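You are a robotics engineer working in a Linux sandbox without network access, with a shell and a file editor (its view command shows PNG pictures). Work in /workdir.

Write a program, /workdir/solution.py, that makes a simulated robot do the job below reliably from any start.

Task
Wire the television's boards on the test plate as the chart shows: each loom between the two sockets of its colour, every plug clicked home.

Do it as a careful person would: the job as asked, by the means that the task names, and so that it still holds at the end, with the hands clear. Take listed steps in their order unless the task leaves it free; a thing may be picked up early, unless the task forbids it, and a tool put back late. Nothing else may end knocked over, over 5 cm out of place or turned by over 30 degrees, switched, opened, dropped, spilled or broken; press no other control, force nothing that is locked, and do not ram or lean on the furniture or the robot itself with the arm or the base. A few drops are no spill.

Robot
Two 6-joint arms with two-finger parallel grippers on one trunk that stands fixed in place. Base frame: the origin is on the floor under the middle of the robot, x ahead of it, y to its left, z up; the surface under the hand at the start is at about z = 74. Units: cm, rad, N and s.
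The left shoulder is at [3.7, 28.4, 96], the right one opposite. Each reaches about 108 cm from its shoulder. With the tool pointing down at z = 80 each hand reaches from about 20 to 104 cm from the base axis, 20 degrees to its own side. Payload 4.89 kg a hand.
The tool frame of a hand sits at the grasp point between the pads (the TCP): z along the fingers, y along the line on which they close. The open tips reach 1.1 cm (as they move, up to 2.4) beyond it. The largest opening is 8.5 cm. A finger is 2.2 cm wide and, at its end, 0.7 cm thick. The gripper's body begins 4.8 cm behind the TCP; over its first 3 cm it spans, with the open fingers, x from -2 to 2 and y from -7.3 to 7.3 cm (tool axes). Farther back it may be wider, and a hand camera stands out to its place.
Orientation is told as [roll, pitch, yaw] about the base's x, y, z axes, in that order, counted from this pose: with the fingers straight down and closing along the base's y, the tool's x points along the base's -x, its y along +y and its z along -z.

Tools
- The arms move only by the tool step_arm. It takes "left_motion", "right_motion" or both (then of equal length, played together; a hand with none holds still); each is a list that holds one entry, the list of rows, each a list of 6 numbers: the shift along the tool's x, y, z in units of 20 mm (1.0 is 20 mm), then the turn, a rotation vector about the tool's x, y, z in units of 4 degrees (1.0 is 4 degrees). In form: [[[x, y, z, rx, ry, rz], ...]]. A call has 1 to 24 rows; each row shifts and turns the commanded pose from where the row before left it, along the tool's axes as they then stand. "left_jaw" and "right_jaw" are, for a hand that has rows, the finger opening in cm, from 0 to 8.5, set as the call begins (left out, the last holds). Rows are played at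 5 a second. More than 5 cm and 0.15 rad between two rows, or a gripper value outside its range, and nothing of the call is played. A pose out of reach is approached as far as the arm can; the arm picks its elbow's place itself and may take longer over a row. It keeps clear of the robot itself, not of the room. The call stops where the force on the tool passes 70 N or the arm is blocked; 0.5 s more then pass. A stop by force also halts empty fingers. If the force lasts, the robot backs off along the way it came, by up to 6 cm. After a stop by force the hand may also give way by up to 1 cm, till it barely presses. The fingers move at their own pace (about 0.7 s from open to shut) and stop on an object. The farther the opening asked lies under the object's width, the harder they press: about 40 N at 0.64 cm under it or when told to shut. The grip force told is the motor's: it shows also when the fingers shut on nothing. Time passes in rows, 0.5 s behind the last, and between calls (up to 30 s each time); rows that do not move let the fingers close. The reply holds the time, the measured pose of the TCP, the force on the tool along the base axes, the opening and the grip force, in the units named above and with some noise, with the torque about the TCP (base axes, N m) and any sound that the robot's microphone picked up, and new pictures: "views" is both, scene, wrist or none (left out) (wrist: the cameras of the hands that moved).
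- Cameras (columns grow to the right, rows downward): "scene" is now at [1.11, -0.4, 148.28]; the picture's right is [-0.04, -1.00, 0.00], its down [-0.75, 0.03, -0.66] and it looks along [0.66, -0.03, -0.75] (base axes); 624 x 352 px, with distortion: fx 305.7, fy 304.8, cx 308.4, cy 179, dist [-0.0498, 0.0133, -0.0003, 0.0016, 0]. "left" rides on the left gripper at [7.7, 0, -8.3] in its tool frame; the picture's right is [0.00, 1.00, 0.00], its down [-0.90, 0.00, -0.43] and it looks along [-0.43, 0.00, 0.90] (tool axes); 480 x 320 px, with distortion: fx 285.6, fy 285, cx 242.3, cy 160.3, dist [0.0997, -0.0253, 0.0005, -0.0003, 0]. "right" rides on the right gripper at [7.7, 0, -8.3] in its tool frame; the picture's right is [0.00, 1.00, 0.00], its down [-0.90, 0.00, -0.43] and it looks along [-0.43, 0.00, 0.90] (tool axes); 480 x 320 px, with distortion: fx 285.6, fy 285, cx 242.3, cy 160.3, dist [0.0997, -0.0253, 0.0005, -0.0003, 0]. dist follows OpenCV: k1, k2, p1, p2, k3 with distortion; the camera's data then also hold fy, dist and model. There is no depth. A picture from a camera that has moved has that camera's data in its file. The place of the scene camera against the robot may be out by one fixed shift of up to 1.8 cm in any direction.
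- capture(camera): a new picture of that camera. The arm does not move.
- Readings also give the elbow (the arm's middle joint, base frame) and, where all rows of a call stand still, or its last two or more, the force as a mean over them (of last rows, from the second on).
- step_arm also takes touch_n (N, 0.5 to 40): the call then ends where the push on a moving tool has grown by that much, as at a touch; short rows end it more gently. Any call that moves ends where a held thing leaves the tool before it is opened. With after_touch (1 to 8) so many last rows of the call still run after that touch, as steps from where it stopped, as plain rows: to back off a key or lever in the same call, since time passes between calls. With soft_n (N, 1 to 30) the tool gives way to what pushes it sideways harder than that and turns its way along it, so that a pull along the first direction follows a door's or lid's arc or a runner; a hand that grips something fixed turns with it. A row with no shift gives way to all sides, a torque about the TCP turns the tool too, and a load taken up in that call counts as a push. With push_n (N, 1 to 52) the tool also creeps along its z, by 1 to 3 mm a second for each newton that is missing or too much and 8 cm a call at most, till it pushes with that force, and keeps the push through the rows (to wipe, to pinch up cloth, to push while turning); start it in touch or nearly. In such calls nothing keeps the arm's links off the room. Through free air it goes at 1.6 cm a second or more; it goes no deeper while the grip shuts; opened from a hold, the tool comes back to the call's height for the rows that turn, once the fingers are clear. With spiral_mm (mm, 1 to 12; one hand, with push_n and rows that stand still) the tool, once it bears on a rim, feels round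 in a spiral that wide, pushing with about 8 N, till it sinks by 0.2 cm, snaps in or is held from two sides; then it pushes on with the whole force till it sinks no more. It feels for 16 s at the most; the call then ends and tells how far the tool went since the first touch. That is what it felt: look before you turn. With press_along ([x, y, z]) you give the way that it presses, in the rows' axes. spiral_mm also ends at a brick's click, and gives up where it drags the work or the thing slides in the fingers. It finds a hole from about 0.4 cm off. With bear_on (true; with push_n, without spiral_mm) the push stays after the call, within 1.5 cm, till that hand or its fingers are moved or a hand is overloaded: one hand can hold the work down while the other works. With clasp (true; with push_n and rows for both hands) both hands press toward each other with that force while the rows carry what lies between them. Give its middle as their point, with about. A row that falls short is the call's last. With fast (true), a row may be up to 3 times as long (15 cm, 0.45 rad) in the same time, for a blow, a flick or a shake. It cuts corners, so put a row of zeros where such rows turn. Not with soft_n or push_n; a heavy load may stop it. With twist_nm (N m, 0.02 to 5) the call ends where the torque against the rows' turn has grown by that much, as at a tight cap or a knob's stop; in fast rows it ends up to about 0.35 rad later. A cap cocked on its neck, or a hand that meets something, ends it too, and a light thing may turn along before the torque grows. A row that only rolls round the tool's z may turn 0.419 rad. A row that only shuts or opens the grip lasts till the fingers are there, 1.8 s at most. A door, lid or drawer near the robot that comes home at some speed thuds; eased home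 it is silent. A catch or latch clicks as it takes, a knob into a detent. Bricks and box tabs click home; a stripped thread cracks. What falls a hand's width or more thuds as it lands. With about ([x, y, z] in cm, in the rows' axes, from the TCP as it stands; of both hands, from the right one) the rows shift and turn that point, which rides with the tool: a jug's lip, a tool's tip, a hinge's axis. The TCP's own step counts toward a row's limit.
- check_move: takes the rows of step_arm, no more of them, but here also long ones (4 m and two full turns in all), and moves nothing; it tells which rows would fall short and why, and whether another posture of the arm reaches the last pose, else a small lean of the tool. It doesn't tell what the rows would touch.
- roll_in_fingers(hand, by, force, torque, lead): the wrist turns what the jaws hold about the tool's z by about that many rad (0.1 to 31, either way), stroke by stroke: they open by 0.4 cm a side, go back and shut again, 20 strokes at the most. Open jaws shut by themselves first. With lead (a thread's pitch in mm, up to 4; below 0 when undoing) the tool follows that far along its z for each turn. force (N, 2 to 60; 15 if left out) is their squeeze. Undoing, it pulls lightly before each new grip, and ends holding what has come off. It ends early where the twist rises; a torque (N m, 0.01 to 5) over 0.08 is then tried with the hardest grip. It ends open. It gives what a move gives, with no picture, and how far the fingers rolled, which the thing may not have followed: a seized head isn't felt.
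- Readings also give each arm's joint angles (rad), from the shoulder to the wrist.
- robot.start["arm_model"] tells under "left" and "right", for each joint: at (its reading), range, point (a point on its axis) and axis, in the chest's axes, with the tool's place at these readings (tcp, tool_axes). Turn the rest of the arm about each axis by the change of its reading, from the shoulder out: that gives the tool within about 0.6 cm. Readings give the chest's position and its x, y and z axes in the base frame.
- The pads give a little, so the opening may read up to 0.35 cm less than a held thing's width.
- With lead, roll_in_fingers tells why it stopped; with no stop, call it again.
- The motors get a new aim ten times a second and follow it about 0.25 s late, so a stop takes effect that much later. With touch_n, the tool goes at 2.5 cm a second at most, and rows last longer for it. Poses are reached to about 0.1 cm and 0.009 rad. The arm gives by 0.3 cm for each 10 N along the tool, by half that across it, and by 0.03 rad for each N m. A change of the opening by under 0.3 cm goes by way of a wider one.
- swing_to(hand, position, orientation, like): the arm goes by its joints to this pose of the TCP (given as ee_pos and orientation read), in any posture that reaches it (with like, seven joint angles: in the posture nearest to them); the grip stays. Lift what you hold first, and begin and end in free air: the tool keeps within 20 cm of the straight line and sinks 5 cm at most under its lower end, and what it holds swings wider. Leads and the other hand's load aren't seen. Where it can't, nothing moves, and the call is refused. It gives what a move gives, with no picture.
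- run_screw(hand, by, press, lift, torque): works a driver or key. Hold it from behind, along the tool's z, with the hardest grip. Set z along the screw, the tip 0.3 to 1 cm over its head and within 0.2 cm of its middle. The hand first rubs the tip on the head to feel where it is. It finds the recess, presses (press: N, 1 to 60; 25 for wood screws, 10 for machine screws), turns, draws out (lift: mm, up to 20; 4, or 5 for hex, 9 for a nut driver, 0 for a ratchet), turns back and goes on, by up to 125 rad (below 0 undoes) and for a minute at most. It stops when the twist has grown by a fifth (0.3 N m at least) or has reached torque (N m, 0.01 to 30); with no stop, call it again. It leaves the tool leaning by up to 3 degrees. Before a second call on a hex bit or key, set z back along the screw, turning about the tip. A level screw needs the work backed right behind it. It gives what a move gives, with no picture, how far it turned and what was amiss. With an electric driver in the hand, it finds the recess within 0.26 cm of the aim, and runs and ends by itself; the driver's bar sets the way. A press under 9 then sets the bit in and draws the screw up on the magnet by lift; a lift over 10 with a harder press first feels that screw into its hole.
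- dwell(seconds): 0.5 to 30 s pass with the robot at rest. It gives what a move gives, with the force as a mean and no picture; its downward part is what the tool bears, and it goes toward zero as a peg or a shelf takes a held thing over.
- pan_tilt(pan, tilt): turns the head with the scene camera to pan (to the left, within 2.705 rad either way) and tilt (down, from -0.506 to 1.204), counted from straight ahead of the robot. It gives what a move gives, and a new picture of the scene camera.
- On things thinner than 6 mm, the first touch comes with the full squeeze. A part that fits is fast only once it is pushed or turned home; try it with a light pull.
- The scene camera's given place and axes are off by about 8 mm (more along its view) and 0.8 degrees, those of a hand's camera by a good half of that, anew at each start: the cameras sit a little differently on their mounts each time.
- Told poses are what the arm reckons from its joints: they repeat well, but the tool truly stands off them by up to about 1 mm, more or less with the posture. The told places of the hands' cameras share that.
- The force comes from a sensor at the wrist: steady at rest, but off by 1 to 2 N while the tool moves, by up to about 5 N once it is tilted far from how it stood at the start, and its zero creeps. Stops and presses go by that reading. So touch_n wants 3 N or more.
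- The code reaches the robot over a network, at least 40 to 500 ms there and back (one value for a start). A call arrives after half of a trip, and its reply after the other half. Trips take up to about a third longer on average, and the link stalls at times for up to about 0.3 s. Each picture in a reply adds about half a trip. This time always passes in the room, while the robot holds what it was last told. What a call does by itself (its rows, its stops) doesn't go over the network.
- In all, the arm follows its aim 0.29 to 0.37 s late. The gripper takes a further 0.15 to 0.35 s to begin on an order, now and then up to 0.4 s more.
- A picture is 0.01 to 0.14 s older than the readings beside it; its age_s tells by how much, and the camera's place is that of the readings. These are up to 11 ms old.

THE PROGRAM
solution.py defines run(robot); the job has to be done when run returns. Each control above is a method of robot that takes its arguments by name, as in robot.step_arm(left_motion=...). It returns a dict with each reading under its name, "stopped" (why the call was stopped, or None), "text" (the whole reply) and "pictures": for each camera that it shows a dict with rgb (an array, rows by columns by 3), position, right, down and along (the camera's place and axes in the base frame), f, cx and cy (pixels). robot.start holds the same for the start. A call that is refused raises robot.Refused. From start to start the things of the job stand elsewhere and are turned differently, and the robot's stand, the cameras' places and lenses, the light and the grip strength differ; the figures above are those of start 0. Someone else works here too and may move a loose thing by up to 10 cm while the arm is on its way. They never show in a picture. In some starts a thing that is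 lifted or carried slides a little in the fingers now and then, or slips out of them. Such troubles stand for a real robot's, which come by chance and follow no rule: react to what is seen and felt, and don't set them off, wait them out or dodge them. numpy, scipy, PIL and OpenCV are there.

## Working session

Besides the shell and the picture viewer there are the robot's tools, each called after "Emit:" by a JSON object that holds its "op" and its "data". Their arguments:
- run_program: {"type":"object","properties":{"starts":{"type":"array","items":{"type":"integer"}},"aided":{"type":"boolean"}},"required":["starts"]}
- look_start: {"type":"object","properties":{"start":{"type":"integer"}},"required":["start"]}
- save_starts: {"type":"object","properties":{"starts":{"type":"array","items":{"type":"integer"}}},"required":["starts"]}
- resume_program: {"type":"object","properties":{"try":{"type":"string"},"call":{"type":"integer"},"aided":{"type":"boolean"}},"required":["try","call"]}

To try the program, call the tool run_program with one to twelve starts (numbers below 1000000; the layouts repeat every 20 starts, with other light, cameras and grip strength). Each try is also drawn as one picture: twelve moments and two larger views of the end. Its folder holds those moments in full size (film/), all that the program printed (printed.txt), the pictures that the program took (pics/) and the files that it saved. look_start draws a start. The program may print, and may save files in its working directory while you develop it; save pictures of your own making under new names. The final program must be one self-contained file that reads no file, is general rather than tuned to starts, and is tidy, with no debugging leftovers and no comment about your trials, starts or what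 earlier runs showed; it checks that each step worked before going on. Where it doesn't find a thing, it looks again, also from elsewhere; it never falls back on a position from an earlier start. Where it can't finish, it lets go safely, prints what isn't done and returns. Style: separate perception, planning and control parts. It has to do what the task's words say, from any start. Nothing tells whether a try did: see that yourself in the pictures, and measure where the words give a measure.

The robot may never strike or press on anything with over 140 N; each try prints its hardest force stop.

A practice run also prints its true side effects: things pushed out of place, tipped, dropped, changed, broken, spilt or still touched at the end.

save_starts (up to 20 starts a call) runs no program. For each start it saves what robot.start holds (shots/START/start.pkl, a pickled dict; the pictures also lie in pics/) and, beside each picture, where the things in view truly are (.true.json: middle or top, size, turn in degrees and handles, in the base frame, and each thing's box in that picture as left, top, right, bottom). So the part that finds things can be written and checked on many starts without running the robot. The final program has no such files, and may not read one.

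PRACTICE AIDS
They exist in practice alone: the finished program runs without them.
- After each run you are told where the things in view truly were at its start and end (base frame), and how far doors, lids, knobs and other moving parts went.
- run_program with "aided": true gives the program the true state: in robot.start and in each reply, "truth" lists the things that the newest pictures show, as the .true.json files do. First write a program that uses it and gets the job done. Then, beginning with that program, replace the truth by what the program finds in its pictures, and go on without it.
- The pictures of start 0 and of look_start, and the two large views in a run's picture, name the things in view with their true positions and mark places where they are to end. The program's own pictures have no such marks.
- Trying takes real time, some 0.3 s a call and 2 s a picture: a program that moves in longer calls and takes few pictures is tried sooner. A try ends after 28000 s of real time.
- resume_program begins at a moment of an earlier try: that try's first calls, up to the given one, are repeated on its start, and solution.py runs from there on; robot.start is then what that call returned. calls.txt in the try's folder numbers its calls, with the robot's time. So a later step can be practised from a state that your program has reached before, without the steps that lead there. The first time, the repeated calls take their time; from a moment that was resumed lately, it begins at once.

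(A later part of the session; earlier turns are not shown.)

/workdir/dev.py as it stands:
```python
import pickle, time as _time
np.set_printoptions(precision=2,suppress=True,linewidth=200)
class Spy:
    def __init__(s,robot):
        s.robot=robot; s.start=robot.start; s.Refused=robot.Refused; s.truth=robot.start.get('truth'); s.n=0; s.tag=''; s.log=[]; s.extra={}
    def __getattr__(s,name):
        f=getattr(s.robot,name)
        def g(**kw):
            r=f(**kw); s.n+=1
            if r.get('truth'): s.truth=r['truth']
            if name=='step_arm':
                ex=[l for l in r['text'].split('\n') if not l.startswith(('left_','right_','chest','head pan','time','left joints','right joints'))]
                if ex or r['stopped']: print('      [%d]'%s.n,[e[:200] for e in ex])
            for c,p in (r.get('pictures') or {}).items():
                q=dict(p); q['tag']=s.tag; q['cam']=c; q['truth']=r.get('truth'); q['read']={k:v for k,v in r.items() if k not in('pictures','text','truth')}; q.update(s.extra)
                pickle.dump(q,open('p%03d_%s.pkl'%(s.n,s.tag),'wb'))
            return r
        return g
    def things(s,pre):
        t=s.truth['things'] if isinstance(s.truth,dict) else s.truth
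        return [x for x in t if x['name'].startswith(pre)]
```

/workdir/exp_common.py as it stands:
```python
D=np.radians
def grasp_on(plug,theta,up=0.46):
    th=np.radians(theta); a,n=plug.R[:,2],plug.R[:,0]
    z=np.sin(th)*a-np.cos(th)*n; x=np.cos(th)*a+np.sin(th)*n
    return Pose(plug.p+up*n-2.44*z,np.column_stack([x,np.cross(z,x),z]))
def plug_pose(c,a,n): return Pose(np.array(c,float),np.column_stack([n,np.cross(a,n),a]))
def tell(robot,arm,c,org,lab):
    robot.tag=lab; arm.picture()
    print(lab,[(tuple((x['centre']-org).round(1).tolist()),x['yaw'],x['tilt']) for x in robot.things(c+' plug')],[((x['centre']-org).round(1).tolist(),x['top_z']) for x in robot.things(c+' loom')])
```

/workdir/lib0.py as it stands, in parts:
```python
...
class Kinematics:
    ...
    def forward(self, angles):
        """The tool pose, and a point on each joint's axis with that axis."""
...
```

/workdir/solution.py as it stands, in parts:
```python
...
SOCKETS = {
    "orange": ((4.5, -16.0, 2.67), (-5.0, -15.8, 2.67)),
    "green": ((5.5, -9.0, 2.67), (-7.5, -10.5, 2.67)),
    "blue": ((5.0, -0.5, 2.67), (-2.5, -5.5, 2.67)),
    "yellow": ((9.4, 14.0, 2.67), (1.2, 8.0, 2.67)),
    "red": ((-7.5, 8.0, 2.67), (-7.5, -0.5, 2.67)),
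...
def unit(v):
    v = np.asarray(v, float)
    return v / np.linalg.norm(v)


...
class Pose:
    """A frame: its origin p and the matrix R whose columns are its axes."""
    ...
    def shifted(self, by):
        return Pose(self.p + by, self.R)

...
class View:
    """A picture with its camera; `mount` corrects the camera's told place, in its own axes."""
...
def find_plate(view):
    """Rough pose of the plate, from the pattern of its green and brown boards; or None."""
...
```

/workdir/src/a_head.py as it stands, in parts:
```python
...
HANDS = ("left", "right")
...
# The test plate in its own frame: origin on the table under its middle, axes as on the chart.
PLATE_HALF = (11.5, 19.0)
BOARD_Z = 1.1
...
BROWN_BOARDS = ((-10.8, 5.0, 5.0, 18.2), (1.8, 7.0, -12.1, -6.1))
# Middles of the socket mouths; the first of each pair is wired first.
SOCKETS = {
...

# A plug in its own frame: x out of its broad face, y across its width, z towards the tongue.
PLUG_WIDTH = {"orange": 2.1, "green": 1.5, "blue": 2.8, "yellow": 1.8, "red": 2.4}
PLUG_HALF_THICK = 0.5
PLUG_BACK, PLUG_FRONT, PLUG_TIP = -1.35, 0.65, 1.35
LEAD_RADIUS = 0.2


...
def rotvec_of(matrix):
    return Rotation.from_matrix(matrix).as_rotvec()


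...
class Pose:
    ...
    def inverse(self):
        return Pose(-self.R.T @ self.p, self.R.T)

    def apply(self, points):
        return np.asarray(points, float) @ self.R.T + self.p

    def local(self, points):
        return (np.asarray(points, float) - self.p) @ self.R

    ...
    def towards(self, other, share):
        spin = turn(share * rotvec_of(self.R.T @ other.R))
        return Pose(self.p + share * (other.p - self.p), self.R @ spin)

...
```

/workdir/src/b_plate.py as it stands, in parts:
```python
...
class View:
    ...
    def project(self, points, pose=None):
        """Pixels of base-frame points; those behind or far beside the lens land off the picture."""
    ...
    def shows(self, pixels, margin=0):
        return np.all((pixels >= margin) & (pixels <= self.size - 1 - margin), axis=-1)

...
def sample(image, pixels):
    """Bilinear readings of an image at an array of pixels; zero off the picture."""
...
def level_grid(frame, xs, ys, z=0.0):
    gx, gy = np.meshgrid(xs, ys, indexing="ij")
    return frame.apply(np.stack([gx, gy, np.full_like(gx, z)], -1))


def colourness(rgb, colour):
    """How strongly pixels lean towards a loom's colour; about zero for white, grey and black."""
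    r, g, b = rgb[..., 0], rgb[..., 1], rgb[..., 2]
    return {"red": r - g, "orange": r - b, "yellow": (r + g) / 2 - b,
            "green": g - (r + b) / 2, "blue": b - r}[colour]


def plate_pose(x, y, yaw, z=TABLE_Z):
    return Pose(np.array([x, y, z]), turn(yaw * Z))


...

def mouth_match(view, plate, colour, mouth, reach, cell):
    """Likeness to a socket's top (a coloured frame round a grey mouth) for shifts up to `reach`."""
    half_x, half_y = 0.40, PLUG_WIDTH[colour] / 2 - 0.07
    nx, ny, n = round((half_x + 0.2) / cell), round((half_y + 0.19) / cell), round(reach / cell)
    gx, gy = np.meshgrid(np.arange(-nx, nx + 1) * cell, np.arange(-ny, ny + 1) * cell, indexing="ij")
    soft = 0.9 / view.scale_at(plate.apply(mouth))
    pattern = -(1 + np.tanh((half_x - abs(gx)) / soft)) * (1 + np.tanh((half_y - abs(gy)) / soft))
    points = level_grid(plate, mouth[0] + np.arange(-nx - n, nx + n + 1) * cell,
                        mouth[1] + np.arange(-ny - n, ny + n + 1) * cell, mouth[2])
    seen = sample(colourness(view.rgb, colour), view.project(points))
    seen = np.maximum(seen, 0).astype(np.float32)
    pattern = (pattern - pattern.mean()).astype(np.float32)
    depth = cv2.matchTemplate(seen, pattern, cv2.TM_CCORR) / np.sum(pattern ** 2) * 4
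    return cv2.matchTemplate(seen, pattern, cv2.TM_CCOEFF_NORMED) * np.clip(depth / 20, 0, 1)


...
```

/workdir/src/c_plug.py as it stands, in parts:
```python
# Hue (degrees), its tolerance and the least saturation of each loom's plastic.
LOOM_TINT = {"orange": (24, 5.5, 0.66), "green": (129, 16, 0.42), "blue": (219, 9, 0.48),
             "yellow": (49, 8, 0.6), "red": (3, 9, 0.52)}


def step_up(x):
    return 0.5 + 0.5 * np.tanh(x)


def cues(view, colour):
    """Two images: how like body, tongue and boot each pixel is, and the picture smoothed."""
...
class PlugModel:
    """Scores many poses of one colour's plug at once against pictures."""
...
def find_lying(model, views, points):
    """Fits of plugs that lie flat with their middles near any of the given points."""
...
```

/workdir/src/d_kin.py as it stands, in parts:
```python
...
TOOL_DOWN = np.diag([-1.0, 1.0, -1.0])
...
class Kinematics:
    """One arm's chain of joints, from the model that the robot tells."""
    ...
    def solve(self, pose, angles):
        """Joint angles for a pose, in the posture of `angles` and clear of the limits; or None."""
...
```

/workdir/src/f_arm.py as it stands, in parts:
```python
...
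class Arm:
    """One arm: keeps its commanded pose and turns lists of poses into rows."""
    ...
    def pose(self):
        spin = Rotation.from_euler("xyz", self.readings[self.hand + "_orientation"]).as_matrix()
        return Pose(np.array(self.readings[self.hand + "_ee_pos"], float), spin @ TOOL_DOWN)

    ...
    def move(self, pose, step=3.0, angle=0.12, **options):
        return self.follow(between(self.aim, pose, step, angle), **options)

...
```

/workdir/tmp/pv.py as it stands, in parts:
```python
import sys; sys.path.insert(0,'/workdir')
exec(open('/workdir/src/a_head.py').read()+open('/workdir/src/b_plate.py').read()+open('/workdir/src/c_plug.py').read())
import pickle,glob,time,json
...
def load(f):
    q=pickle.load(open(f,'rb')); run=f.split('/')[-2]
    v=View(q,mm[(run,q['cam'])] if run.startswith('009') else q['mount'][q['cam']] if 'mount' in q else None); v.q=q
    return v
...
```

View /workdir/tmp/m.png

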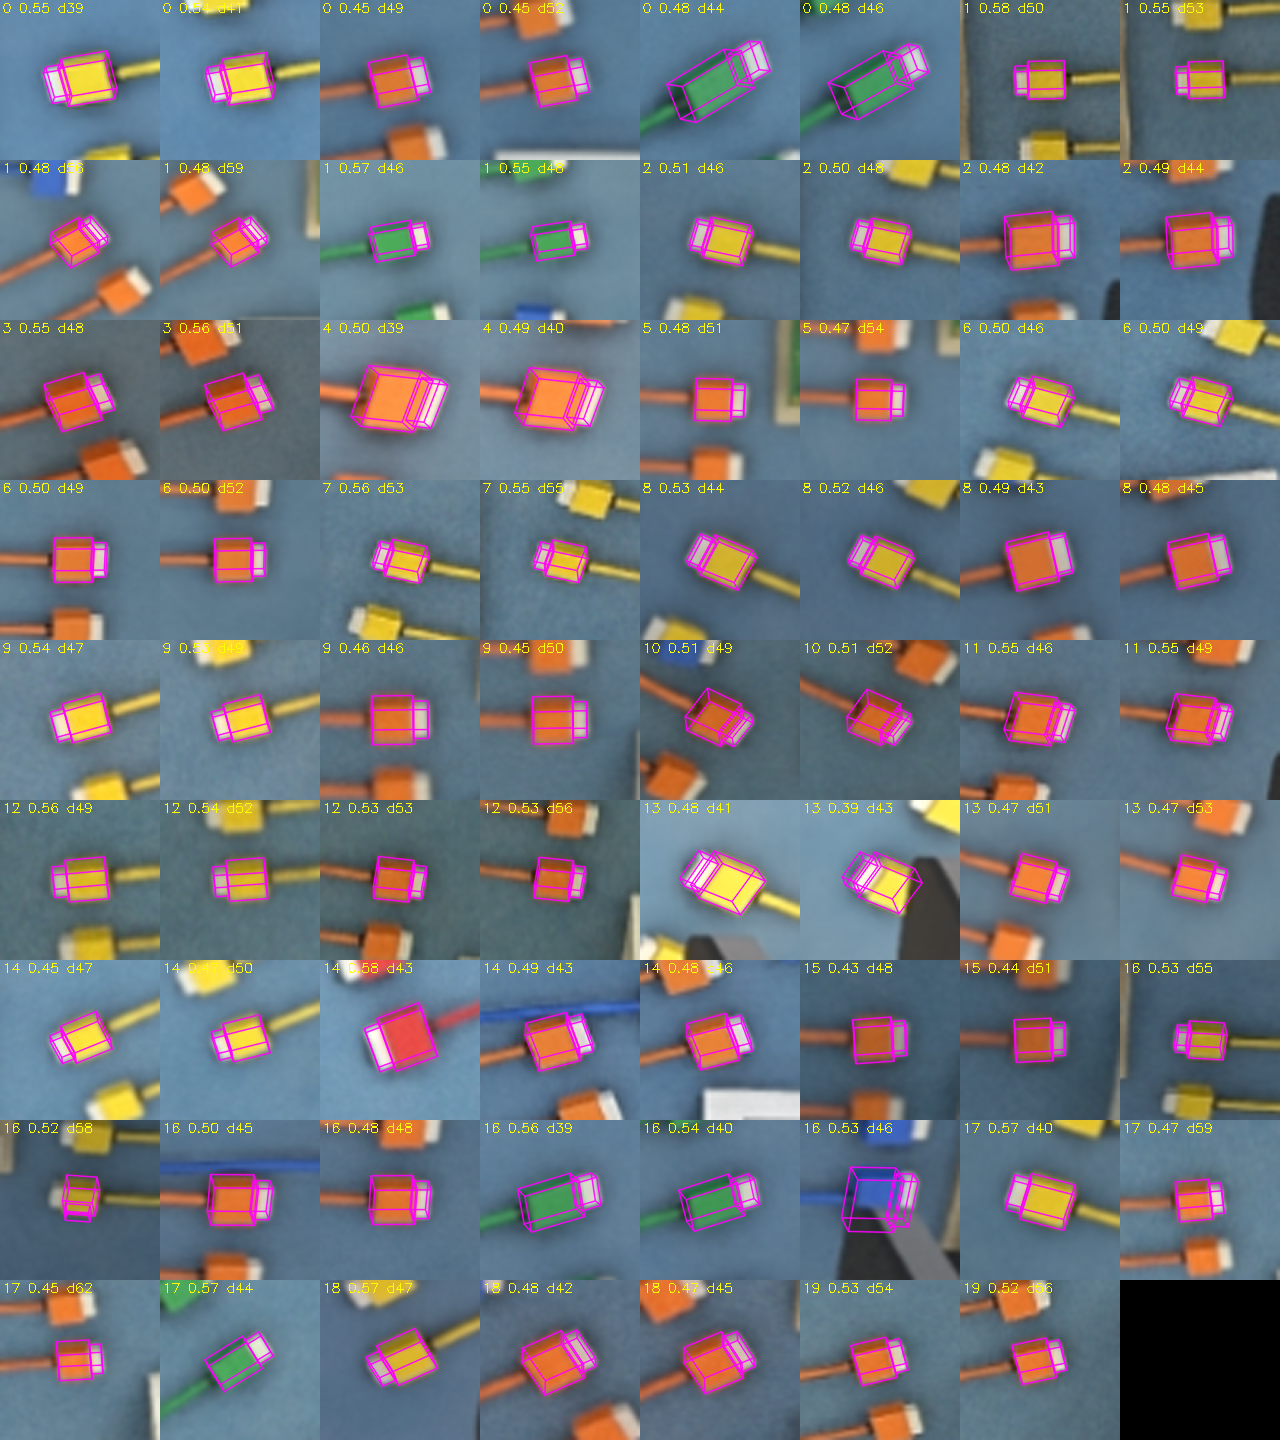

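```bash
cd /workdir && python3 - <<'E'
s=open('src/c_plug.py').read()
s=s.replace('''{"orange": (24, 5.5, 0.66), "green": (129, 16, 0.42), "blue": (219, 9, 0.48),
             "yellow": (49, 8, 0.6), "red": (3, 9, 0.52)}''','''{"orange": (21.5, 7, 0.52), "green": (131, 19, 0.38), "blue": (220, 10, 0.47),
             "yellow": (52, 12, 0.46), "red": (2, 10, 0.48)}''')
open('src/c_plug.py','w').write(s)
E
python3 tmp/t8.py; python3 tmp/t6.py | grep stand | cut -c1-130
cat > tmp/t9.py <<'E'
exec(open('/workdir/tmp/pv.py').read())
exec(open('src/d_kin.py').read()+open('exp_common.py').read())
LAY={}
for s in range(20):
    st=pickle.load(open(f'shots/{s}/start.pkl','rb')); T={}
    for f in glob.glob(f'shots/{s}/pics/*.true.json'):
        j=json.load(open(f)); j=j['things'] if isinstance(j,dict) else j
        for x in j: T[(x['name'],tuple(x.get('centre',[])))]=x
    P=find_plate(View(st['pictures']['scene'])); out=[]; LAY[s]={'plate':P}
    for c in SOCKETS:
        ps=[np.array(x['centre']) for x in T.values() if x['name']==c+' plug']
        if len(ps)<2: out.append(c+' ?'); continue
        h='left' if c in('red','yellow') else 'right'; sd=1 if h=='left' else -1
        K=Kinematics(st,h); q0=np.array(st[h+'_joint angles'])[K.joints]
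        w=unit((ps[1]-ps[0])*[1,1,0]); a=np.cross(w,Z)
        if a[1]*sd>0: a=-a
        LAY[s][c]=(ps,a)
        side={'orange':-1,'green':-1,'blue':1,'yellow':-1,'red':-1}[c]
        me=ps[0] if (ps[1]-ps[0])@np.cross(a,Z)*side>0 else ps[1]
        g=grasp_on(plug_pose(me,a,Z),55); up=grasp_on(plug_pose(me+2.5*Z,-Z,a),55)
        q=K.solve(Pose(np.array([55,35*sd,95.]),g.R),q0); r=''
        for p in (g.shifted(5*Z-3*a),g,up,up.shifted(15*Z),up.shifted(30*Z)):
            q2=K.solve(p,q) if q is not None else None; r+='X' if q2 is None else '.'
            q=q if q2 is None else q2
        out.append('%s%s(%.0f,%.0f,%4.0f)'%(c[0],r,me[0],me[1],np.degrees(np.arctan2(a[1],a[0]))))
    print(s,*out)
print(K.points,K.axes,K.limits,K.zero,K.tool.p)
E
python3 tmp/t9.py; grep -rh -A3 check_move runs/*/printed.txt | head; grep -l check_move runs/*/solution.py
```

```text
orange [0.58 0.58 0.6  0.6  0.6  0.62 0.63 0.63] 0.68 false [0.45 0.47 0.53 0.57 0.64]
green [0.56 0.57 0.62 0.62 0.63 0.64 0.65 0.65] 0.66 false [0.48 0.5  0.55 0.55 0.57]
blue [0.53 0.63 0.64 0.66 0.66 0.67 0.67 0.68] 0.7 false [0.4  0.41 0.42 0.42 0.46]
yellow [0.5  0.62 0.63 0.66 0.68 0.68 0.69 0.69] 0.71 false [0.52 0.54 0.56]
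red [0.66 0.68 0.69 0.7  0.71 0.72 0.72 0.72] 0.73 false [0.34]
    stand 3 1.6s tilt 57 115.0 [(0.71, array([ 0.11, -0.04,  0.06]), 55, 114), (0.55, array([-0.34, -3.22,  1.81]), 84, 15)]
    stand 3 1.5s tilt 62 110.0 [(0.65, array([0.06, 0.02, 0.06]), 63, -76), (0.5, array([ 0.09, -3.66,  0.41]), 4, 177), (0.46, ar
    stand 3 1.5s tilt 54 134.0 [(0.66, array([ 0.17, -0.  ,  0.02]), 51, 126), (0.49, array([-2.73, -3.02,  1.6 ]), 101, -63)]
    stand 3 1.6s tilt 63 -125.0 [(0.74, array([ 0.19,  0.01, -0.03]), 64, 62), (0.57, array([-1.17,  3.94, -0.18]), 9, -20), (0.5,
    stand 3 1.5s tilt 34 166.0 [(0.76, array([ 0.14, -0.  , -0.03]), 35, 159), (0.52, array([-0.22, -5.15, -0.72]), 4, -1), (0.46,
    stand 3 1.5s tilt 56 111.0 [(0.71, array([ 0.07, -0.01,  0.04]), 54, -72), (0.54, array([-0.8 , -3.21,  1.74]), 90, 179)]
    stand 3 1.5s tilt 53 135.0 [(0.64, array([ 0.2 , -0.11, -0.06]), 49, -28), (0.42, array([-2.61, -2.87,  1.19]), 100, -26)]
    stand 3 1.4s tilt 51 132.0 [(0.66, array([ 0.07,  0.  , -0.03]), 51, -53), (0.47, array([-2.82, -2.98,  1.75]), 165, 162)]
    stand 3 1.5s tilt 53 -146.0 [(0.71, array([ 0.16, -0.  , -0.12]), 50, -160), (0.56, array([-2.34,  4.57,  0.48]), 5, 176), (0.
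    stand 3 1.6s tilt 34 164.0 [(0.7, array([ 0.11, -0.03,  0.01]), 34, -17), (0.52, array([ 0.26, -4.09, -0.03]), 1, -1), (0.43, 
    stand 3 1.5s tilt 7 -179.0 [(0.74, array([ 0.12,  0.05, -0.01]), 9, -180)]
    stand 3 1.4s tilt 19 177.0 [(0.64, array([ 0.1 , -0.03, -0.07]), 19, -8), (0.42, array([-0.39, -0.84,  1.37]), 138, 171)]
    stand 3 1.5s tilt 8 180.0 [(0.6, array([ 0.15,  0.01, -0.06]), 6, 0), (0.47, array([-0.51,  0.52,  1.24]), 139, 107)]
    stand 3 1.5s tilt 0 -176.0 [(0.68, array([ 0.12, -0.09,  0.05]), 2, -174)]
    stand 3 1.5s tilt 7 -178.0 [(0.69, array([ 0.17, -0.02,  0.01]), 8, 180)]
0 oX....(86,-39, 105) g.....(58,-22, 124) b.....(69,-34,  90) y....X(74,13, -80) r.....(62,15, -74)
1 oXX...(85,-19, 123) g.....(67,-21, 104) b.....(72,-22,  86) y.....(74,27, -89) r.....(58,30, -99)
2 o....X(86,-18,  97) g.....(56,-11,  76) b.....(71,-13,  88) y.....(73,34,-104) r.....(56,33, -60)
3 oXX...(91,-21, 116) g.....(56,-7,  99) b.....(66,-19,  94) y.....(72,34,-100) r.....(55,27, -96)
4 o.....(76,-22,  83) g.....(49,-19,  83) b.....(61,-22,  89) y.....(67,27, -82) r.....(50,30, -77)
5 o.....(78,-18,  89) g.....(44,-16, 128) b.....(60,-21,  86) y.....(59,26, -95) r.....(50,31, -99)
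6 o....X(85,-26,  91) g.....(53,-18,  77) b.....(64,-24,  90) y.....(72,25,-109) r.....(51,22, -88)
7 o..XXX(97,-27,  70) g.....(62,-14, 119) b.....(75,-28, 109) y.....(76,24,-106) r.....(62,23, -77)
8 o.....(71,-20, 105) gXX...(40,-16,  61) b.....(57,-21,  75) y.....(63,31,-114) rXX...(42,29, -67)
9 o.....(81,-29,  92) g.....(53,-30,  70) b.....(63,-31, 105) y.....(65,19, -74) r.....(45,18,-131)
10 o....X(80,-27,  63) g.....(54,-22,  60) b.....(67,-26,  79) y.....(83,22,-100) rX....(47,9, -58)
11 o.....(83,-33,  82) g.....(56,-32,  75) b.....(66,-33,  80) y.....(66,21, -85) r.....(51,21,-116)
12 o....X(82,-19,  81) g.....(60,-20,  61) b.....(65,-19,  89) y.....(80,33, -84) r.....(54,33, -96)
13 o....X(77,-16,  74) g.....(44,-2,  91) b.....(60,-19,  61) y.....(69,36,-114) rXX...(42,30, -68)
14 o.....(83,-32, 109) g.....(56,-28,  94) b.....(72,-29,  96) y.....(71,19, -65) r.....(56,20, -68)
15 o.....(78,-20,  89) g.....(41,-11,  89) b.....(57,-21,  71) y.....(60,29, -70) r.....(41,29,-101)
16 o.....(84,-30,  90) g.....(67,-25, 109) b.....(72,-23,  91) y.....(82,22, -95) r.....(64,22, -66)
17 o...XX(91,-18,  99) g.....(57,-13, 126) b.....(73,-16, 104) y.....(76,36,-108) r.....(55,30, -84)
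18 o.....(82,-18, 121) g.....(62,-21, 117) b.....(70,-24,  78) y.....(70,28, -71) r.....(54,30, -98)
19 o....X(87,-10, 106) g.....(52,-14, 114) b.....(63,-17,  86) y.....(66,38,-117) r.....(53,36,-116)
[[  5.99  41.99  96.  ]
 [  5.99  28.19  96.  ]
 [ 11.93  41.29 138.08]
 [ 48.71  41.28 124.53]
 [ 48.71  28.58 124.53]
 [ 58.71  28.58 114.53]] [[ 0.  0. -1.]
 [ 0.  1.  0.]
 [ 0.  1.  0.]
 [-0. -1.  0.]
 [ 1. -0.  0.]
 [-0.  0.  1.]] [[-2.97  2.97]
 [-1.66  1.95]
 [ 0.03  2.86]
 [-1.15  4.76]
 [-2.97  2.97]
 [-3.05  3.05]] [0.   0.14 1.78 1.92 1.57 0.  ] [ 58.72  28.57 100.32]
```

```bash
cd /workdir && cat >> tmp/t9.py <<'E'
pickle.dump({s:{k:((v.p,v.R) if k=='plate' else v) for k,v in L.items()} for s,L in LAY.items()},open('tmp/lay.pkl','wb'))
def raw(K,pose,angles):
    angles=np.array(angles,float)
    for _ in range(200):
        tool,points,axes=K.forward(angles)
        e=np.concatenate([(pose.p-tool.p)/30,rotvec_of(pose.R@tool.R.T)])
        J=np.vstack([np.cross(axes,tool.p-points).T/30,axes.T])
        st=J.T@np.linalg.solve(J@J.T+2e-2*np.eye(6),e); angles+=st/max(1,abs(st).max()/.2); angles=np.clip(angles,*K.limits.T)
    return angles,np.linalg.norm(e[:3])*30,np.linalg.norm(e[3:])
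print()
for s,c in [(0,'orange'),(1,'orange'),(3,'orange'),(7,'orange'),(17,'orange'),(18,'orange'),(8,'green'),(8,'red'),(10,'red'),(13,'red')]:
    st=pickle.load(open(f'shots/{s}/start.pkl','rb')); h='left' if c in('red','yellow') else 'right'
    K=Kinematics(st,h); q0=np.array(st[h+'_joint angles'])[K.joints]; ps,a=LAY[s][c]
    for me in ps:
      for th in (55,48):
        g=grasp_on(plug_pose(me,a,Z),th); q=q0
        for k in np.linspace(0.1,1,10): q,e,er=raw(K,K.forward(q0)[0].towards(g,k),q)
        print(s,c,me[:2],th,q,'short %.1f %.3f'%(e,er))
E
python3 tmp/t9.py | tail -40
```

```text
0 orange [ 82.  -40.2] 55 [-0.39  1.18  0.79  1.26  0.87  0.64] short 0.0 0.000
0 orange [ 82.  -40.2] 48 [-0.37  1.11  0.9   1.42  0.93  0.73] short 0.0 0.000
0 orange [ 86.4 -39. ] 55 [-0.36  1.33  0.48  1.12  0.84  0.67] short 0.0 0.000
0 orange [ 86.4 -39. ] 48 [-0.34  1.24  0.63  1.31  0.91  0.77] short 0.0 0.000
1 orange [ 81.5 -21.4] 55 [-0.13  1.32  0.5   1.07  0.9   0.59] short 0.0 0.000
1 orange [ 81.5 -21.4] 48 [-0.11  1.22  0.66  1.27  0.96  0.68] short 0.0 0.000
1 orange [ 85.3 -18.9] 55 [-0.1   1.55  0.03  0.86  0.87  0.63] short 1.5 0.019
1 orange [ 85.3 -18.9] 48 [-0.08  1.43  0.22  1.06  0.94  0.71] short 0.0 0.000
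3 orange [ 86.7 -23.2] 55 [-0.16  1.51  0.12  0.94  0.84  0.69] short 0.0 0.000
3 orange [ 86.7 -23.2] 48 [-0.14  1.34  0.42  1.21  0.91  0.78] short 0.0 0.000
3 orange [ 90.8 -21.2] 55 [-0.14  1.58  0.03  0.95  0.8   0.76] short 4.4 0.057
3 orange [ 90.8 -21.2] 48 [-0.12  1.55  0.03  1.05  0.88  0.84] short 2.8 0.032
7 orange [ 92.6 -25. ] 55 [-0.21  1.13  1.15  2.49  0.63  1.82] short 0.0 0.000
7 orange [ 92.6 -25. ] 48 [-0.19  1.1   1.13  2.42  0.75  1.82] short 0.0 0.000
7 orange [ 96.9 -26.6] 55 [-0.22  1.23  0.94  2.35  0.62  1.8 ] short 0.0 0.000
7 orange [ 96.9 -26.6] 48 [-0.2   1.2   0.92  2.29  0.75  1.81] short 0.0 0.000
17 orange [ 86.3 -18.4] 55 [-0.14  1.16  0.91  1.68  0.67  1.09] short 0.0 0.000
17 orange [ 86.3 -18.4] 48 [-0.11  1.12  0.95  1.78  0.77  1.18] short 0.0 0.000
17 orange [ 90.8 -17.7] 55 [-0.12  1.3   0.61  1.55  0.66  1.11] short 0.0 0.000
17 orange [ 90.8 -17.7] 48 [-0.1   1.26  0.66  1.65  0.77  1.2 ] short 0.0 0.000
18 orange [ 78.  -20.7] 55 [-0.13  1.16  0.84  1.28  0.87  0.63] short 0.0 0.000
18 orange [ 78.  -20.7] 48 [-0.11  1.09  0.94  1.44  0.93  0.73] short 0.0 0.000
18 orange [ 81.9 -18.4] 55 [-0.1   1.29  0.57  1.16  0.85  0.66] short 0.0 0.000
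18 orange [ 81.9 -18.4] 48 [-0.08  1.21  0.7   1.34  0.92  0.76] short 0.0 0.000
8 green [ 36.5 -13.8] 55 [-0.23  1.28  2.85  4.49  0.66  2.02] short 0.0 0.000
8 green [ 36.5 -13.8] 48 [-0.13  1.02  2.85  4.25  0.81  2.1 ] short 0.0 0.000
8 green [ 40.5 -16. ] 55 [-0.29  1.05  2.8   4.14  0.64  1.93] short 0.0 0.000
8 green [ 40.5 -16. ] 48 [-0.2   0.85  2.79  3.96  0.78  2.01] short 0.0 0.000
8 red [42.2 28.6] 55 [-0.73  0.49  2.75  2.81  0.68  1.03] short 0.0 0.000
8 red [42.2 28.6] 48 [-0.65  0.43  2.75  2.91  0.77  1.2 ] short 0.0 0.000
8 red [46.5 30.4] 55 [-0.68  0.51  2.62  2.76  0.66  1.11] short 0.0 0.000
8 red [46.5 30.4] 48 [-0.61  0.45  2.63  2.85  0.76  1.26] short 0.0 0.000
10 red [47.1  9.2] 55 [0.03 0.93 2.52 4.11 0.82 2.42] short 0.0 0.000
10 red [47.1  9.2] 48 [0.08 0.79 2.52 3.89 0.93 2.4 ] short 0.0 0.000
10 red [51.  11.6] 55 [-0.05  0.89  2.47  3.95  0.77  2.34] short 0.0 0.000
10 red [51.  11.6] 48 [0.   0.76 2.46 3.75 0.89 2.32] short 0.0 0.000
13 red [42.4 29.9] 55 [-0.75  0.46  2.72  2.7   0.7   0.97] short 0.0 0.000
13 red [42.4 29.9] 48 [-0.68  0.4   2.73  2.81  0.78  1.13] short 0.0 0.000
13 red [46.7 31.6] 55 [-0.7   0.49  2.59  2.66  0.68  1.05] short 0.0 0.000
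13 red [46.7 31.6] 48 [-0.64  0.44  2.6   2.76  0.77  1.19] short 0.0 0.000
```

```bash
cd /workdir && cat > body.py <<'E'
def run(robot):
    rd=dict(robot.start); arms={h:Arm(robot,h,rd) for h in HANDS}
    for a in arms.values(): print(a.move(Pose(np.array([50,56*a.side,108.]),TOOL_DOWN),jaw=8.5))
    def chk(arm,poses,lab):
        rows=[];at=arm.aim
        for p in poses:
            s=at.inverse()@p; rows.append([float(v) for v in (*s.p/2,*np.degrees(rotvec_of(s.R))/4)]); at=p
        r=robot.check_move(**{arm.hand+'_motion':[rows]}); print(lab,{k:v for k,v in r.items() if k!='text'},r['text'][:420])
    for h,me,ad in [('right',(36.5,-13.8),61),('right',(40.5,-16),61),('left',(40.5,-16),61),('left',(42.2,28.6),-67),('left',(47.1,9.2),-58),('right',(41,-11),89),('right',(44,-2),91),('right',(85.3,-18.9),123)]:
        me=np.array([*me,74.5]); a=np.array([np.cos(D(ad)),np.sin(D(ad)),0]); g=grasp_on(plug_pose(me,a,Z),55); up=grasp_on(plug_pose(me+2.5*Z,-Z,a),55)
        chk(arms[h],[Pose(g.p+20*Z,TOOL_DOWN),g.shifted(5*Z-3*a),g,up,up.shifted(20*Z)],(h,me[:2],ad))
E
cat src/a_head.py src/b_plate.py src/d_kin.py src/f_arm.py dev.py exp_common.py body.py > solution.py
```

```text
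(no output)
```

Emit:
{"op": "run_program", "data": {"starts": [18], "aided": true}}

```text
start 18: the program ran to its end; ended at 10 s after 10 calls; force stops 0; side effects: none; picture: runs/015_start18/film.png
truly, at the start (base frame, cm): red loom middle [57.3, 38.0, 74.3]; red plug middle [53.5, 30.3, 74.5], turned 65.0 degrees; red plug middle [57.2, 29.8, 74.5], turned -58.0 degrees; yellow loom middle [67.6, 36.1, 74.3]; yellow plug middle [69.6, 28.2, 74.5], turned -79.0 degrees; yellow plug middle [74.0, 29.7, 74.5], turned 129.0 degrees; blue loom middle [70.5, -32.4, 74.4]; blue plug middle [70.1, -23.9, 74.6], turned 76.0 degrees; blue plug middle [73.0, -24.5, 74.5], turned 76.0 degrees; green loom middle [64.8, -28.6, 74.5]; green plug middle [58.0, -22.9, 74.5], turned 54.0 degrees; green plug middle [62.1, -20.8, 74.5], turned 34.0 degrees; orange loom middle [84.1, -26.7, 74.3]; orange plug middle [78.0, -20.7, 74.5], turned 41.0 degrees; orange plug middle [81.9, -18.4, 74.5], turned -86.0 degrees
truly, at the end (base frame, cm): red loom middle [57.3, 38.0, 74.3]; red plug middle [53.5, 30.3, 74.5], turned 65.0 degrees; red plug middle [57.2, 29.8, 74.5], turned -58.0 degrees; yellow loom middle [67.6, 36.1, 74.3]; yellow plug middle [69.6, 28.2, 74.5], turned -79.0 degrees; yellow plug middle [74.0, 29.7, 74.5], turned 129.0 degrees; blue loom middle [70.5, -32.4, 74.4]; blue plug middle [70.1, -23.9, 74.6], turned 76.0 degrees; blue plug middle [73.0, -24.5, 74.5], turned 76.0 degrees; green loom middle [64.8, -28.6, 74.5]; green plug middle [58.0, -22.9, 74.5], turned 54.0 degrees; green plug middle [62.1, -20.8, 74.5], turned 34.0 degrees; orange loom middle [84.1, -26.7, 74.3]; orange plug middle [78.0, -20.7, 74.5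], turned 41.0 degrees; orange plug middle [81.9, -18.4, 74.5], turned -86.0 degrees
 short': 'row 2, 3 (row 2: joint 3 at its end (1 is at the shoulder); short by 8.4 cm and 0.75 rad; another posture of the arm reaches the last pose)', 'truth': [{'name': 'red loom', 'centre': [57.3, 38.0, 74.3], 'corners': [[56.8, 43.3, 74.2], [53.8, 31.8, 74.5], [57.6, 31.2, 74.5], [60.1, 42.8, 74.2]], 'top_z': 74.5}, {'name': 'red plug', 'centre': [53.5, 30.3, 74.5], 'size': [1.0, 2.4, 2.7], 'yaw': 65.0, 'tilt': 90, 'foot_top_z': [74.0, 75.0]}, {'name': 'red plug', 'centre': [57.2, 29.8, 74.5], 'size': [1.0, 2.4, 2.7], 'yaw': -58.0, 'tilt': 90, 'foot_top_z': [74.0, 75.0]}, {'name': 'yellow loom', 'centre': [67.6, 36.1, 74.3], 'corners': [[66.5, 41.4, 74.2], [63.6, 39.7, 74.2], [68.7, 29.5, 74.5], [73.2, 31.0, 74.5]], 'top_z': 74.5}, {'name': 'yellow plug', 'centre': [69.6, 28.2, 74.5], 'size': [1.0, 1.8, 2.7], 'yaw': -79.0, 'tilt': 90, 'foot_top_z': [74.0, 75.0]}, {'name': 'yellow plug', 'centre': [74.0, 29.7, 74.5], 'size': [1.0, 1.8, 2.7], 'yaw': 129.0, 'tilt': 90, 'foot_top_z': [74.0, 75.0]}, {'name': 'blue loom', 'centre': [70.5, -32.4, 74.4], 'corners': [[69.7, -25.4, 74.7], [68.1, -37.1, 74.2], [71.4, -37.7, 74.2], [73.0, -26.0, 74.5]], 'top_z': 74.7}, {'name': 'blue plug', 'centre': [70.1, -23.9, 74.6], 'size': [1.0, 2.8, 2.7], 'yaw': 76.0, 'tilt': 85, 'foot_top_z': [73.9, 75.2]}, {'name': 'blue plug', 'centre': [73.0, -24.5, 74.5], 'size': [1.0, 2.8, 2.7], 'yaw': 76.0, 'tilt': 90, 'foot_top_z': [74.0, 75.0]}, {'name': 'green loom', 'centre': [64.8, -28.6, 74.5], 'corners': [[63.0, -22.0, 74.5], [58.9, -24.2, 74.5], [66.1, -33.7, 74.9], [69.0, -32.2, 74.5]], 'top_z': 74.9}, {'name': 'green plug', 'centre': [58.0, -22.9, 74.5], 'size': [1.0, 1.5, 2.7], 'yaw': 54.0, 'tilt': 90, 'foot_top_z':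 [74.0, 75.0]}, {'name': 'green plug', 'centre': [62.1, -20.8, 74.5], 'size': [1.0, 1.5, 2.7], 'yaw': 34.0, 'tilt': 90, 'foot_top_z': [74.0, 75.0]}, {'name': 'orange loom', 'centre': [84.1, -26.7, 74.3], 'corners': [[82.7, -19.7, 74.5], [78.7, -22.0, 74.5], [85.2, -32.0, 74.2], [88.1, -30.3, 74.2]], 'top_z': 74.5}, {'name': 'orange plug', 'centre': [78.0, -20.7, 74.5], 'size': [1.0, 2.1, 2.7], 'yaw': 41.0, 'tilt': 90, 'foot_top_z': [74.0, 75.0]}, {'name': 'orange plug', 'centre': [81.9, -18.4, 74.5], 'size': [1.0, 2.1, 2.7], 'yaw': -86.0, 'tilt': 90, 'foot_top_z': [74.0, 75.0]}], 'pictures': {}} right hand would fall short: row 2, 3 (row 2: joint 3 at its end (1 is at the shoulder); short by 8.4 cm and 0.75 rad; another posture of the arm reaches the last pose)
```

```bash
cd /workdir && sed -e "s/'truth': \[.*\], 'pictures'/.../" runs/015_start18/printed.txt | cut -c1-520
```

```text
None
None
('right', array([ 36.5, -13.8]), 61) {'stopped': None, 'right hand would fall short': "row 2, 3, 4 (row 2: the arm would meet the robot's body; short by 4.3 cm and 0.611 rad; another posture of the arm reaches the last pose)", ...: {}} right hand would fall short: row 2, 3, 4 (row 2: the arm would meet the robot's body; short by 4.3 cm and 0.611 rad; another posture of the arm reaches the last pose)
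('right', array([ 40.5, -16. ]), 61) {'stopped': None, 'right hand would fall short': "row 2, 3, 4 (row 2: the arm would meet the robot's body; short by 2.7 cm and 0.384 rad; another posture of the arm reaches the last pose)", ...: {}} right hand would fall short: row 2, 3, 4 (row 2: the arm would meet the robot's body; short by 2.7 cm and 0.384 rad; another posture of the arm reaches the last pose)
('left', array([ 40.5, -16. ]), 61) {'stopped': None, 'left hand would fall short': 'row 3 (row 3: the arm would meet the other arm; short by 5.1 cm and 0.017 rad; another posture of the arm reaches the last pose)', ...: {}} left hand would fall short: row 3 (row 3: the arm would meet the other arm; short by 5.1 cm and 0.017 rad; another posture of the arm reaches the last pose)
('left', array([42.2, 28.6]), -67) {'stopped': None, 'every row is in reach': '', ...: {}} every row is in reach
('left', array([47.1,  9.2]), -58) {'stopped': None, 'every row is in reach': '', ...: {}} every row is in reach
('right', array([ 41., -11.]), 89) {'stopped': None, 'every row is in reach': '', ...: {}} every row is in reach
('right', array([44., -2.]), 91) {'stopped': None, 'every row is in reach': '', ...: {}} every row is in reach
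('right', array([ 85.3, -18.9]), 123) {'stopped': None, 'right hand would fall short': 'row 2, 3 (row 2: joint 3 at its end (1 is at the shoulder); short by 8.4 cm and 0.75 rad; another posture of the arm reaches the last pose)', ...: {}} right hand would fall short: row 2, 3 (row 2: joint 3 at its end (1 is at the shoulder); short by 8.4 cm and 0.75 rad; another posture of the arm reaches the last pose)
```

```bash
cd /workdir && cat > tmp/t10.py <<'E'
exec(open('/workdir/tmp/pv.py').read())
q=pickle.load(open('runs/013_start12/p025_orange_flat.pkl','rb')); P=Pose(*q['plate'])
vs=[]
for f in sorted(glob.glob('runs/013_start12/p0*_cal.pkl'))+['runs/013_start12/p066_orange_top.pkl','runs/013_start12/p046_orange_stand.pkl','runs/013_start12/p090_green_stand.pkl']:
    k=pickle.load(open(f,'rb')); vs.append(View(k,q['mount'][k['cam']]))
xs=np.arange(13,-13,-1/30); ys=np.arange(20,-20,-1/30); zs=np.arange(0,4.2,.1)
best=np.full((len(xs),len(ys)),1e9,np.float32); H=best*0; C=np.zeros(best.shape+(3,),np.float32)
for z in zs:
    g=level_grid(P,xs,ys,z); S=[];W=[]
    for v in vs:
        u=v.project(g); im=sample(v.rgb,u); w=(v.shows(u,2)&~((u[...,1]>210)&((u[...,0]<155)|(u[...,0]>345)))).astype(np.float32)
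        l=np.log(im+20); S.append(l-cv2.GaussianBlur(l,(0,0),9)); W.append(w)
        if v is vs[0]: a=im
        if v is vs[4]: a=np.where((ys>0)[None,:,None],a,im)
    S=np.array(S);W=np.array(W)[...,None]; m=(S*W).sum(0)/(W.sum(0)+1e-3)
    c=cv2.GaussianBlur(((np.minimum(abs(S-m),.25)*W).sum(0)/(W.sum(0)-.8+1e-3).clip(.2)).sum(-1)/(cv2.GaussianBlur(abs(m).sum(-1),(0,0),6)+.05),(0,0),7)
    k=c<best; best[k]=c[k]; H[k]=z; C[k]=a[k]
    if abs(z-1.2)<.01: A=a
im=np.ascontiguousarray(A[...,::-1].astype(np.uint8))
for x in np.arange(12,-13,-1.5):
    for y in np.arange(19.5,-20,-1.5):
        i,j=int((13-x)*30),int((20-y)*30); h=H[i,j]
        cv2.putText(im,'%.1f'%h,(j-11,i+4),0,.4,(0,0,0),3);cv2.putText(im,'%.1f'%h,(j-11,i+4),0,.4,(255,255,255) if h<1.45 else (0,255,255),1)
for x in range(-12,13,2): cv2.putText(im,str(x),(0,(13-x)*30+4),0,.5,(255,0,255),2)
for y in range(-18,20,2): cv2.putText(im,str(y),((20-y)*30-8,12),0,.5,(255,0,255),2)
cv2.imwrite('tmp/m.png',im)
E
python3 tmp/t10.py
```

```text
(no output)
```

View /workdir/tmp/m.png

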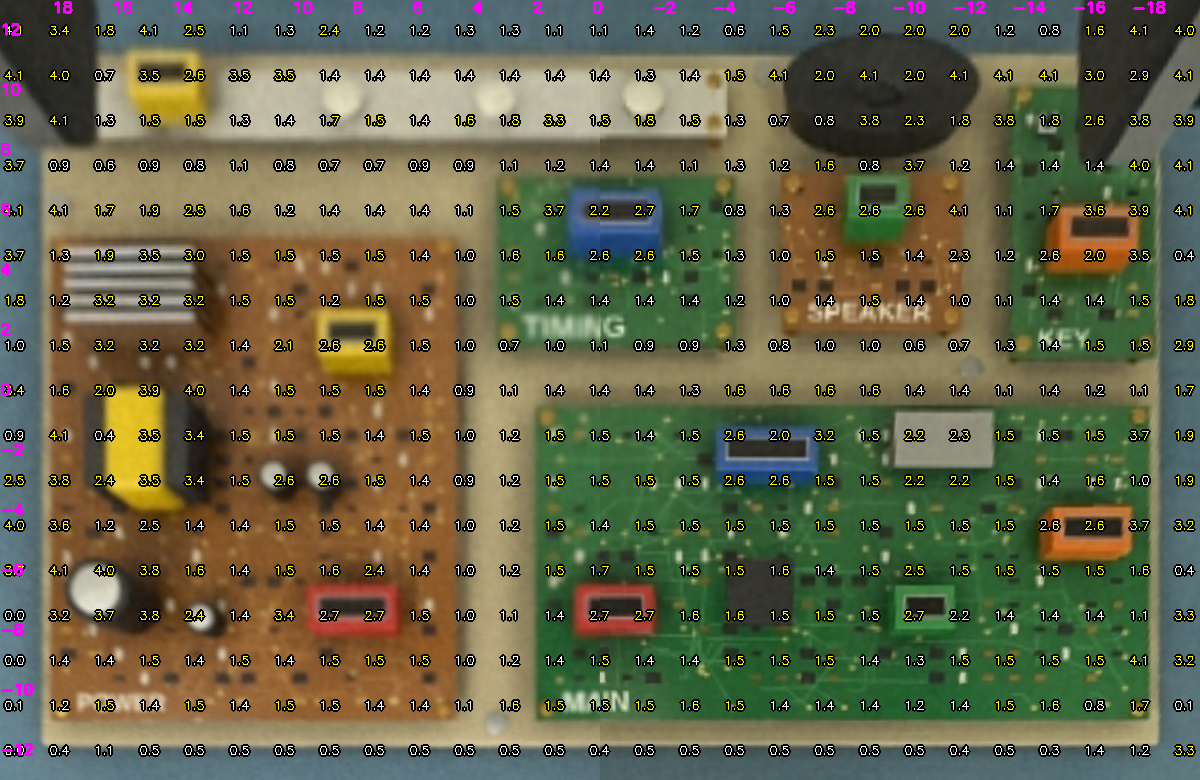

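```bash
cd /workdir && cp src/d_kin.py tmp/old_kin.py && cp src/f_arm.py tmp/old_arm.py && rm src/d_kin.py && python3 - <<'E'
s=open('src/a_head.py').read()
a=s.index("PLATE_HALF"); b=s.index("# Middles of the socket")
s=s[:a]+'''PLATE_HALF = (11.8, 19.0)
BOARD_Z = 1.45
GREEN_BOARDS = ((-11.0, -0.6, -18.3, 2.1), (1.3, 7.0, -4.5, 3.4), (0.9, 9.9, -18.5, -13.7))
BROWN_BOARDS = ((-11.0, 4.9, 4.8, 18.2), (1.8, 7.1, -12.1, -6.1))
# The plate itself and what stands on it, as x from, x to, y from, y to, top.
PLATE_PARTS = (
    (-PLATE_HALF[0], PLATE_HALF[0], -PLATE_HALF[1], PLATE_HALF[1], 0.5),
    *((*board, BOARD_Z) for board in GREEN_BOARDS + BROWN_BOARDS),
    (8.1, 10.5, -4.2, 18.2, BOARD_Z), (8.9, 10.0, -2.0, 9.2, 1.8),              # backlight strip, its lamps
    (-3.0, -1.0, -13.2, -9.9, 2.25), (-8.3, -6.0, -6.6, -4.3, 1.6),             # tuner can, processor
    (1.6, 3.9, 13.0, 17.0, 3.2), (-4.1, -0.8, 12.9, 16.4, 3.5),                 # heat sink, transformer
    (-8.2, -6.2, 14.5, 16.5, 3.9), (-8.3, -7.3, 12.5, 13.5, 2.6), (-3.7, -2.7, 8.6, 11.1, 2.6),  # capacitors
    (7.6, 11.2, -12.7, -6.1, 2.1), (7.9, 9.2, -18.2, -14.4, 2.4),               # loudspeaker, keys
)
'''+s[b:]
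a=s.index("# Middles of the socket"); b=s.index("# A plug in its own frame")
s=s[:a]+'''# Middles of the socket mouths.  The looms are wired in this order.
SOCKETS = {
    "blue": ((5.0, -0.5, 2.67), (-2.5, -5.5, 2.67)),
    "green": ((5.5, -9.0, 2.67), (-7.5, -10.5, 2.67)),
    "orange": ((4.5, -16.0, 2.67), (-5.0, -15.8, 2.67)),
    "yellow": ((9.4, 14.0, 2.67), (1.2, 8.0, 2.67)),
    "red": ((-7.5, 8.0, 2.67), (-7.5, -0.5, 2.67)),
}
SOCKET_HALF_THICK, SOCKET_WALL = 0.7, 0.2

# The chart leans back from its foot.
CHART_HALF_WIDTH, CHART_LENGTH, CHART_LEAN = 21.0, 29.7, math.radians(25)

'''+s[b:]
s=s.replace("LEAD_RADIUS = 0.2\n","LEAD_RADIUS, LEAD_LENGTH = 0.2, 26.0\n")
open('src/a_head.py','w').write(s)

s=open('src/b_plate.py').read()
s=s.replace('''def mouth_match(''','''def find_chart(view, plate):
    """The middle of the chart's foot as a pose in the plate's frame, or None."""
    cell = 0.3
    xs, ys = np.arange(9, 36, cell), np.arange(-52, 52, cell)
    smooth = cv2.GaussianBlur(view.rgb, (0, 0), 0.6) / 255
    white = step_up((0.19 - cv2.cvtColor(smooth, cv2.COLOR_RGB2HSV)[..., 1]) / 0.05).astype(np.float32)
    seen = sample(white, view.project(level_grid(plate, xs, ys)))
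    deep, wide = np.arange(-6, 9, cell), np.arange(-27, 27, cell)
    best = (0.35, None)
    for yaw in np.radians(np.arange(-14, 15, 1)):
        x, y, _ = np.moveaxis(level_grid(plate_pose(0, 0, -yaw), deep, wide), -1, 0)
        sheet = (x > 0) & (x < 3) & (abs(y) < CHART_HALF_WIDTH)
        round_it = (x > -1.2) & (x < 3) & (abs(y) < CHART_HALF_WIDTH + 4) & ~sheet
        pattern = (sheet / sheet.sum() - round_it / round_it.sum()).astype(np.float32)
        match = cv2.matchTemplate(np.pad(seen, ((20, 0), (0, 0))), pattern, cv2.TM_CCORR)
        i, j = np.unravel_index(np.argmax(match), match.shape)
        if match[i, j] > best[0]:
            best = (match[i, j], plate_pose(xs[0] + (i - 20) * cell - deep[0], ys[j] - wide[0], yaw, 0.0))
    return best[1]


def mouth_match(''')
s=s.replace('''def colourness(''','''def step_up(x):
    return 0.5 + 0.5 * np.tanh(x)


def colourness(''')
open('src/b_plate.py','w').write(s)
s=open('src/c_plug.py').read()
s=s.replace('''def step_up(x):
    return 0.5 + 0.5 * np.tanh(x)


''','')
s+='''def trace_lead(view, colour, plug):
    """Points along the half of a lying loom's lead that begins at this plug."""
    step, turns = 0.6, np.radians(np.arange(-24, 25, 4))
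    tint = colourness(cv2.GaussianBlur(view.rgb, (0, 0), 0.8), colour)
    tint = (tint * (0.5 + 0.5 * cv2.dilate(cues(view, colour)[0][..., 0], np.ones((3, 3))))).astype(np.float32)
    start = plug.apply([0, 0, PLUG_BACK - 0.3])
    paths = np.array([[[start[0], start[1], plug.p[2] - PLUG_HALF_THICK + LEAD_RADIUS]]])
    headings, merits = np.array([math.atan2(-plug.R[1, 2], -plug.R[0, 2])]), np.zeros(1)
    for _ in range(round(LEAD_LENGTH / 2 / step)):
        ahead = headings[:, None] + turns
        ends = paths[:, -1:] + step * np.stack([np.cos(ahead), np.sin(ahead), 0 * ahead], -1)
        gains = merits[:, None] + sample(tint, view.project(ends)) - 60 * turns ** 2
        path, bend = np.unravel_index(np.argsort(-gains, axis=None)[:150], gains.shape)
        paths = np.concatenate([paths[path], ends[path, bend][:, None]], axis=1)
        headings, merits = ahead[path, bend], gains[path, bend]
    return paths[0]


'''
open('src/c_plug.py','w').write(s)
E
cat > tmp/t11.py <<'E'
exec(open('/workdir/tmp/pv.py').read())
ims=[]
for s in range(20):
    st=pickle.load(open(f'shots/{s}/start.pkl','rb'))
    v=View(st['pictures']['scene']); P=find_plate(v); C=find_chart(v,P)
    im=np.ascontiguousarray(v.rgb.astype(np.uint8)[...,::-1])
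    if C is not None:
        t=[np.sin(CHART_LEAN)*CHART_LENGTH,np.cos(CHART_LEAN)*CHART_LENGTH]
        u=v.project((P@C).apply([[0,21,0],[0,-21,0],[t[0],-21,t[1]],[t[0],21,t[1]]]))
        cv2.polylines(im,[u.round().astype(np.int32)],True,(255,0,255))
    print(s,C and C.p, end=' ')
    ims.append(cv2.getRectSubPix(im,(260,170),tuple(map(float,v.project(P.apply([16,0,6]))))))
sheet(ims,5)
ims=[]
for s,h in ((18,'right'),(16,'right'),(10,'right'),(14,'right'),(0,'right'),(1,'right'),(5,'left'),(19,'left')):
    st=pickle.load(open(f'shots/{s}/start.pkl','rb')); v=View(st['pictures'][h]); im=cv2.resize(v.rgb.astype(np.uint8)[...,::-1],None,fx=2,fy=2,interpolation=cv2.INTER_CUBIC)
    P=find_plate(View(st['pictures']['scene']))
    pts=level_grid(P,np.arange(-30,24,.3),np.arange(-50,50,.3),0.5).reshape(-1,3); pts=pts[v.shows(v.project(pts),8)&(abs(P.local(pts)[:,1])>19)]; U=[]
    for c in SOCKETS:
        for p,sc in find_lying(PlugModel(c),[v],pts)[:2]:
            if sc>.56:
                for u in v.project(trace_lead(v,c,p)): cv2.circle(im,tuple((u*2+.5).round().astype(int).tolist()),1,(255,255,255),-1); U.append(u*2)
    ims.append(cv2.getRectSubPix(im,(325,325),tuple(map(float,np.median(U,0) if U else (480,320)))))
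sheet(ims,4,'tmp/a.png')
cv2.imwrite('tmp/m.png',np.vstack([cv2.imread('tmp/m.png'),cv2.imread('tmp/a.png')]))
E
python3 tmp/t11.py
```

```text
0 [20.4 -9.4  0. ] 1 [17.4 -1.   0. ] 2 [18.6  0.2  0. ] 3 [17.4  5.   0. ] 4 [15.3  5.9  0. ] 5 [15.   6.8  0. ] 6 [16.2  8.   0. ] 7 [15.6  5.9  0. ] 8 [17.1 11.3  0. ] 9 [17.7  3.2  0. ] 10 [11.7 -8.5  0. ] 11 [14.7  0.5  0. ] 12 [15.  -3.1  0. ] 13 [18.3  1.4  0. ] 14 [17.7 -5.8  0. ] 15 [17.7  1.7  0. ] 16 [18.  -8.5  0. ] 17 [15.6 -1.3  0. ] 18 [16.8  3.2  0. ] 19 [15.   8.6  0. ] 
```

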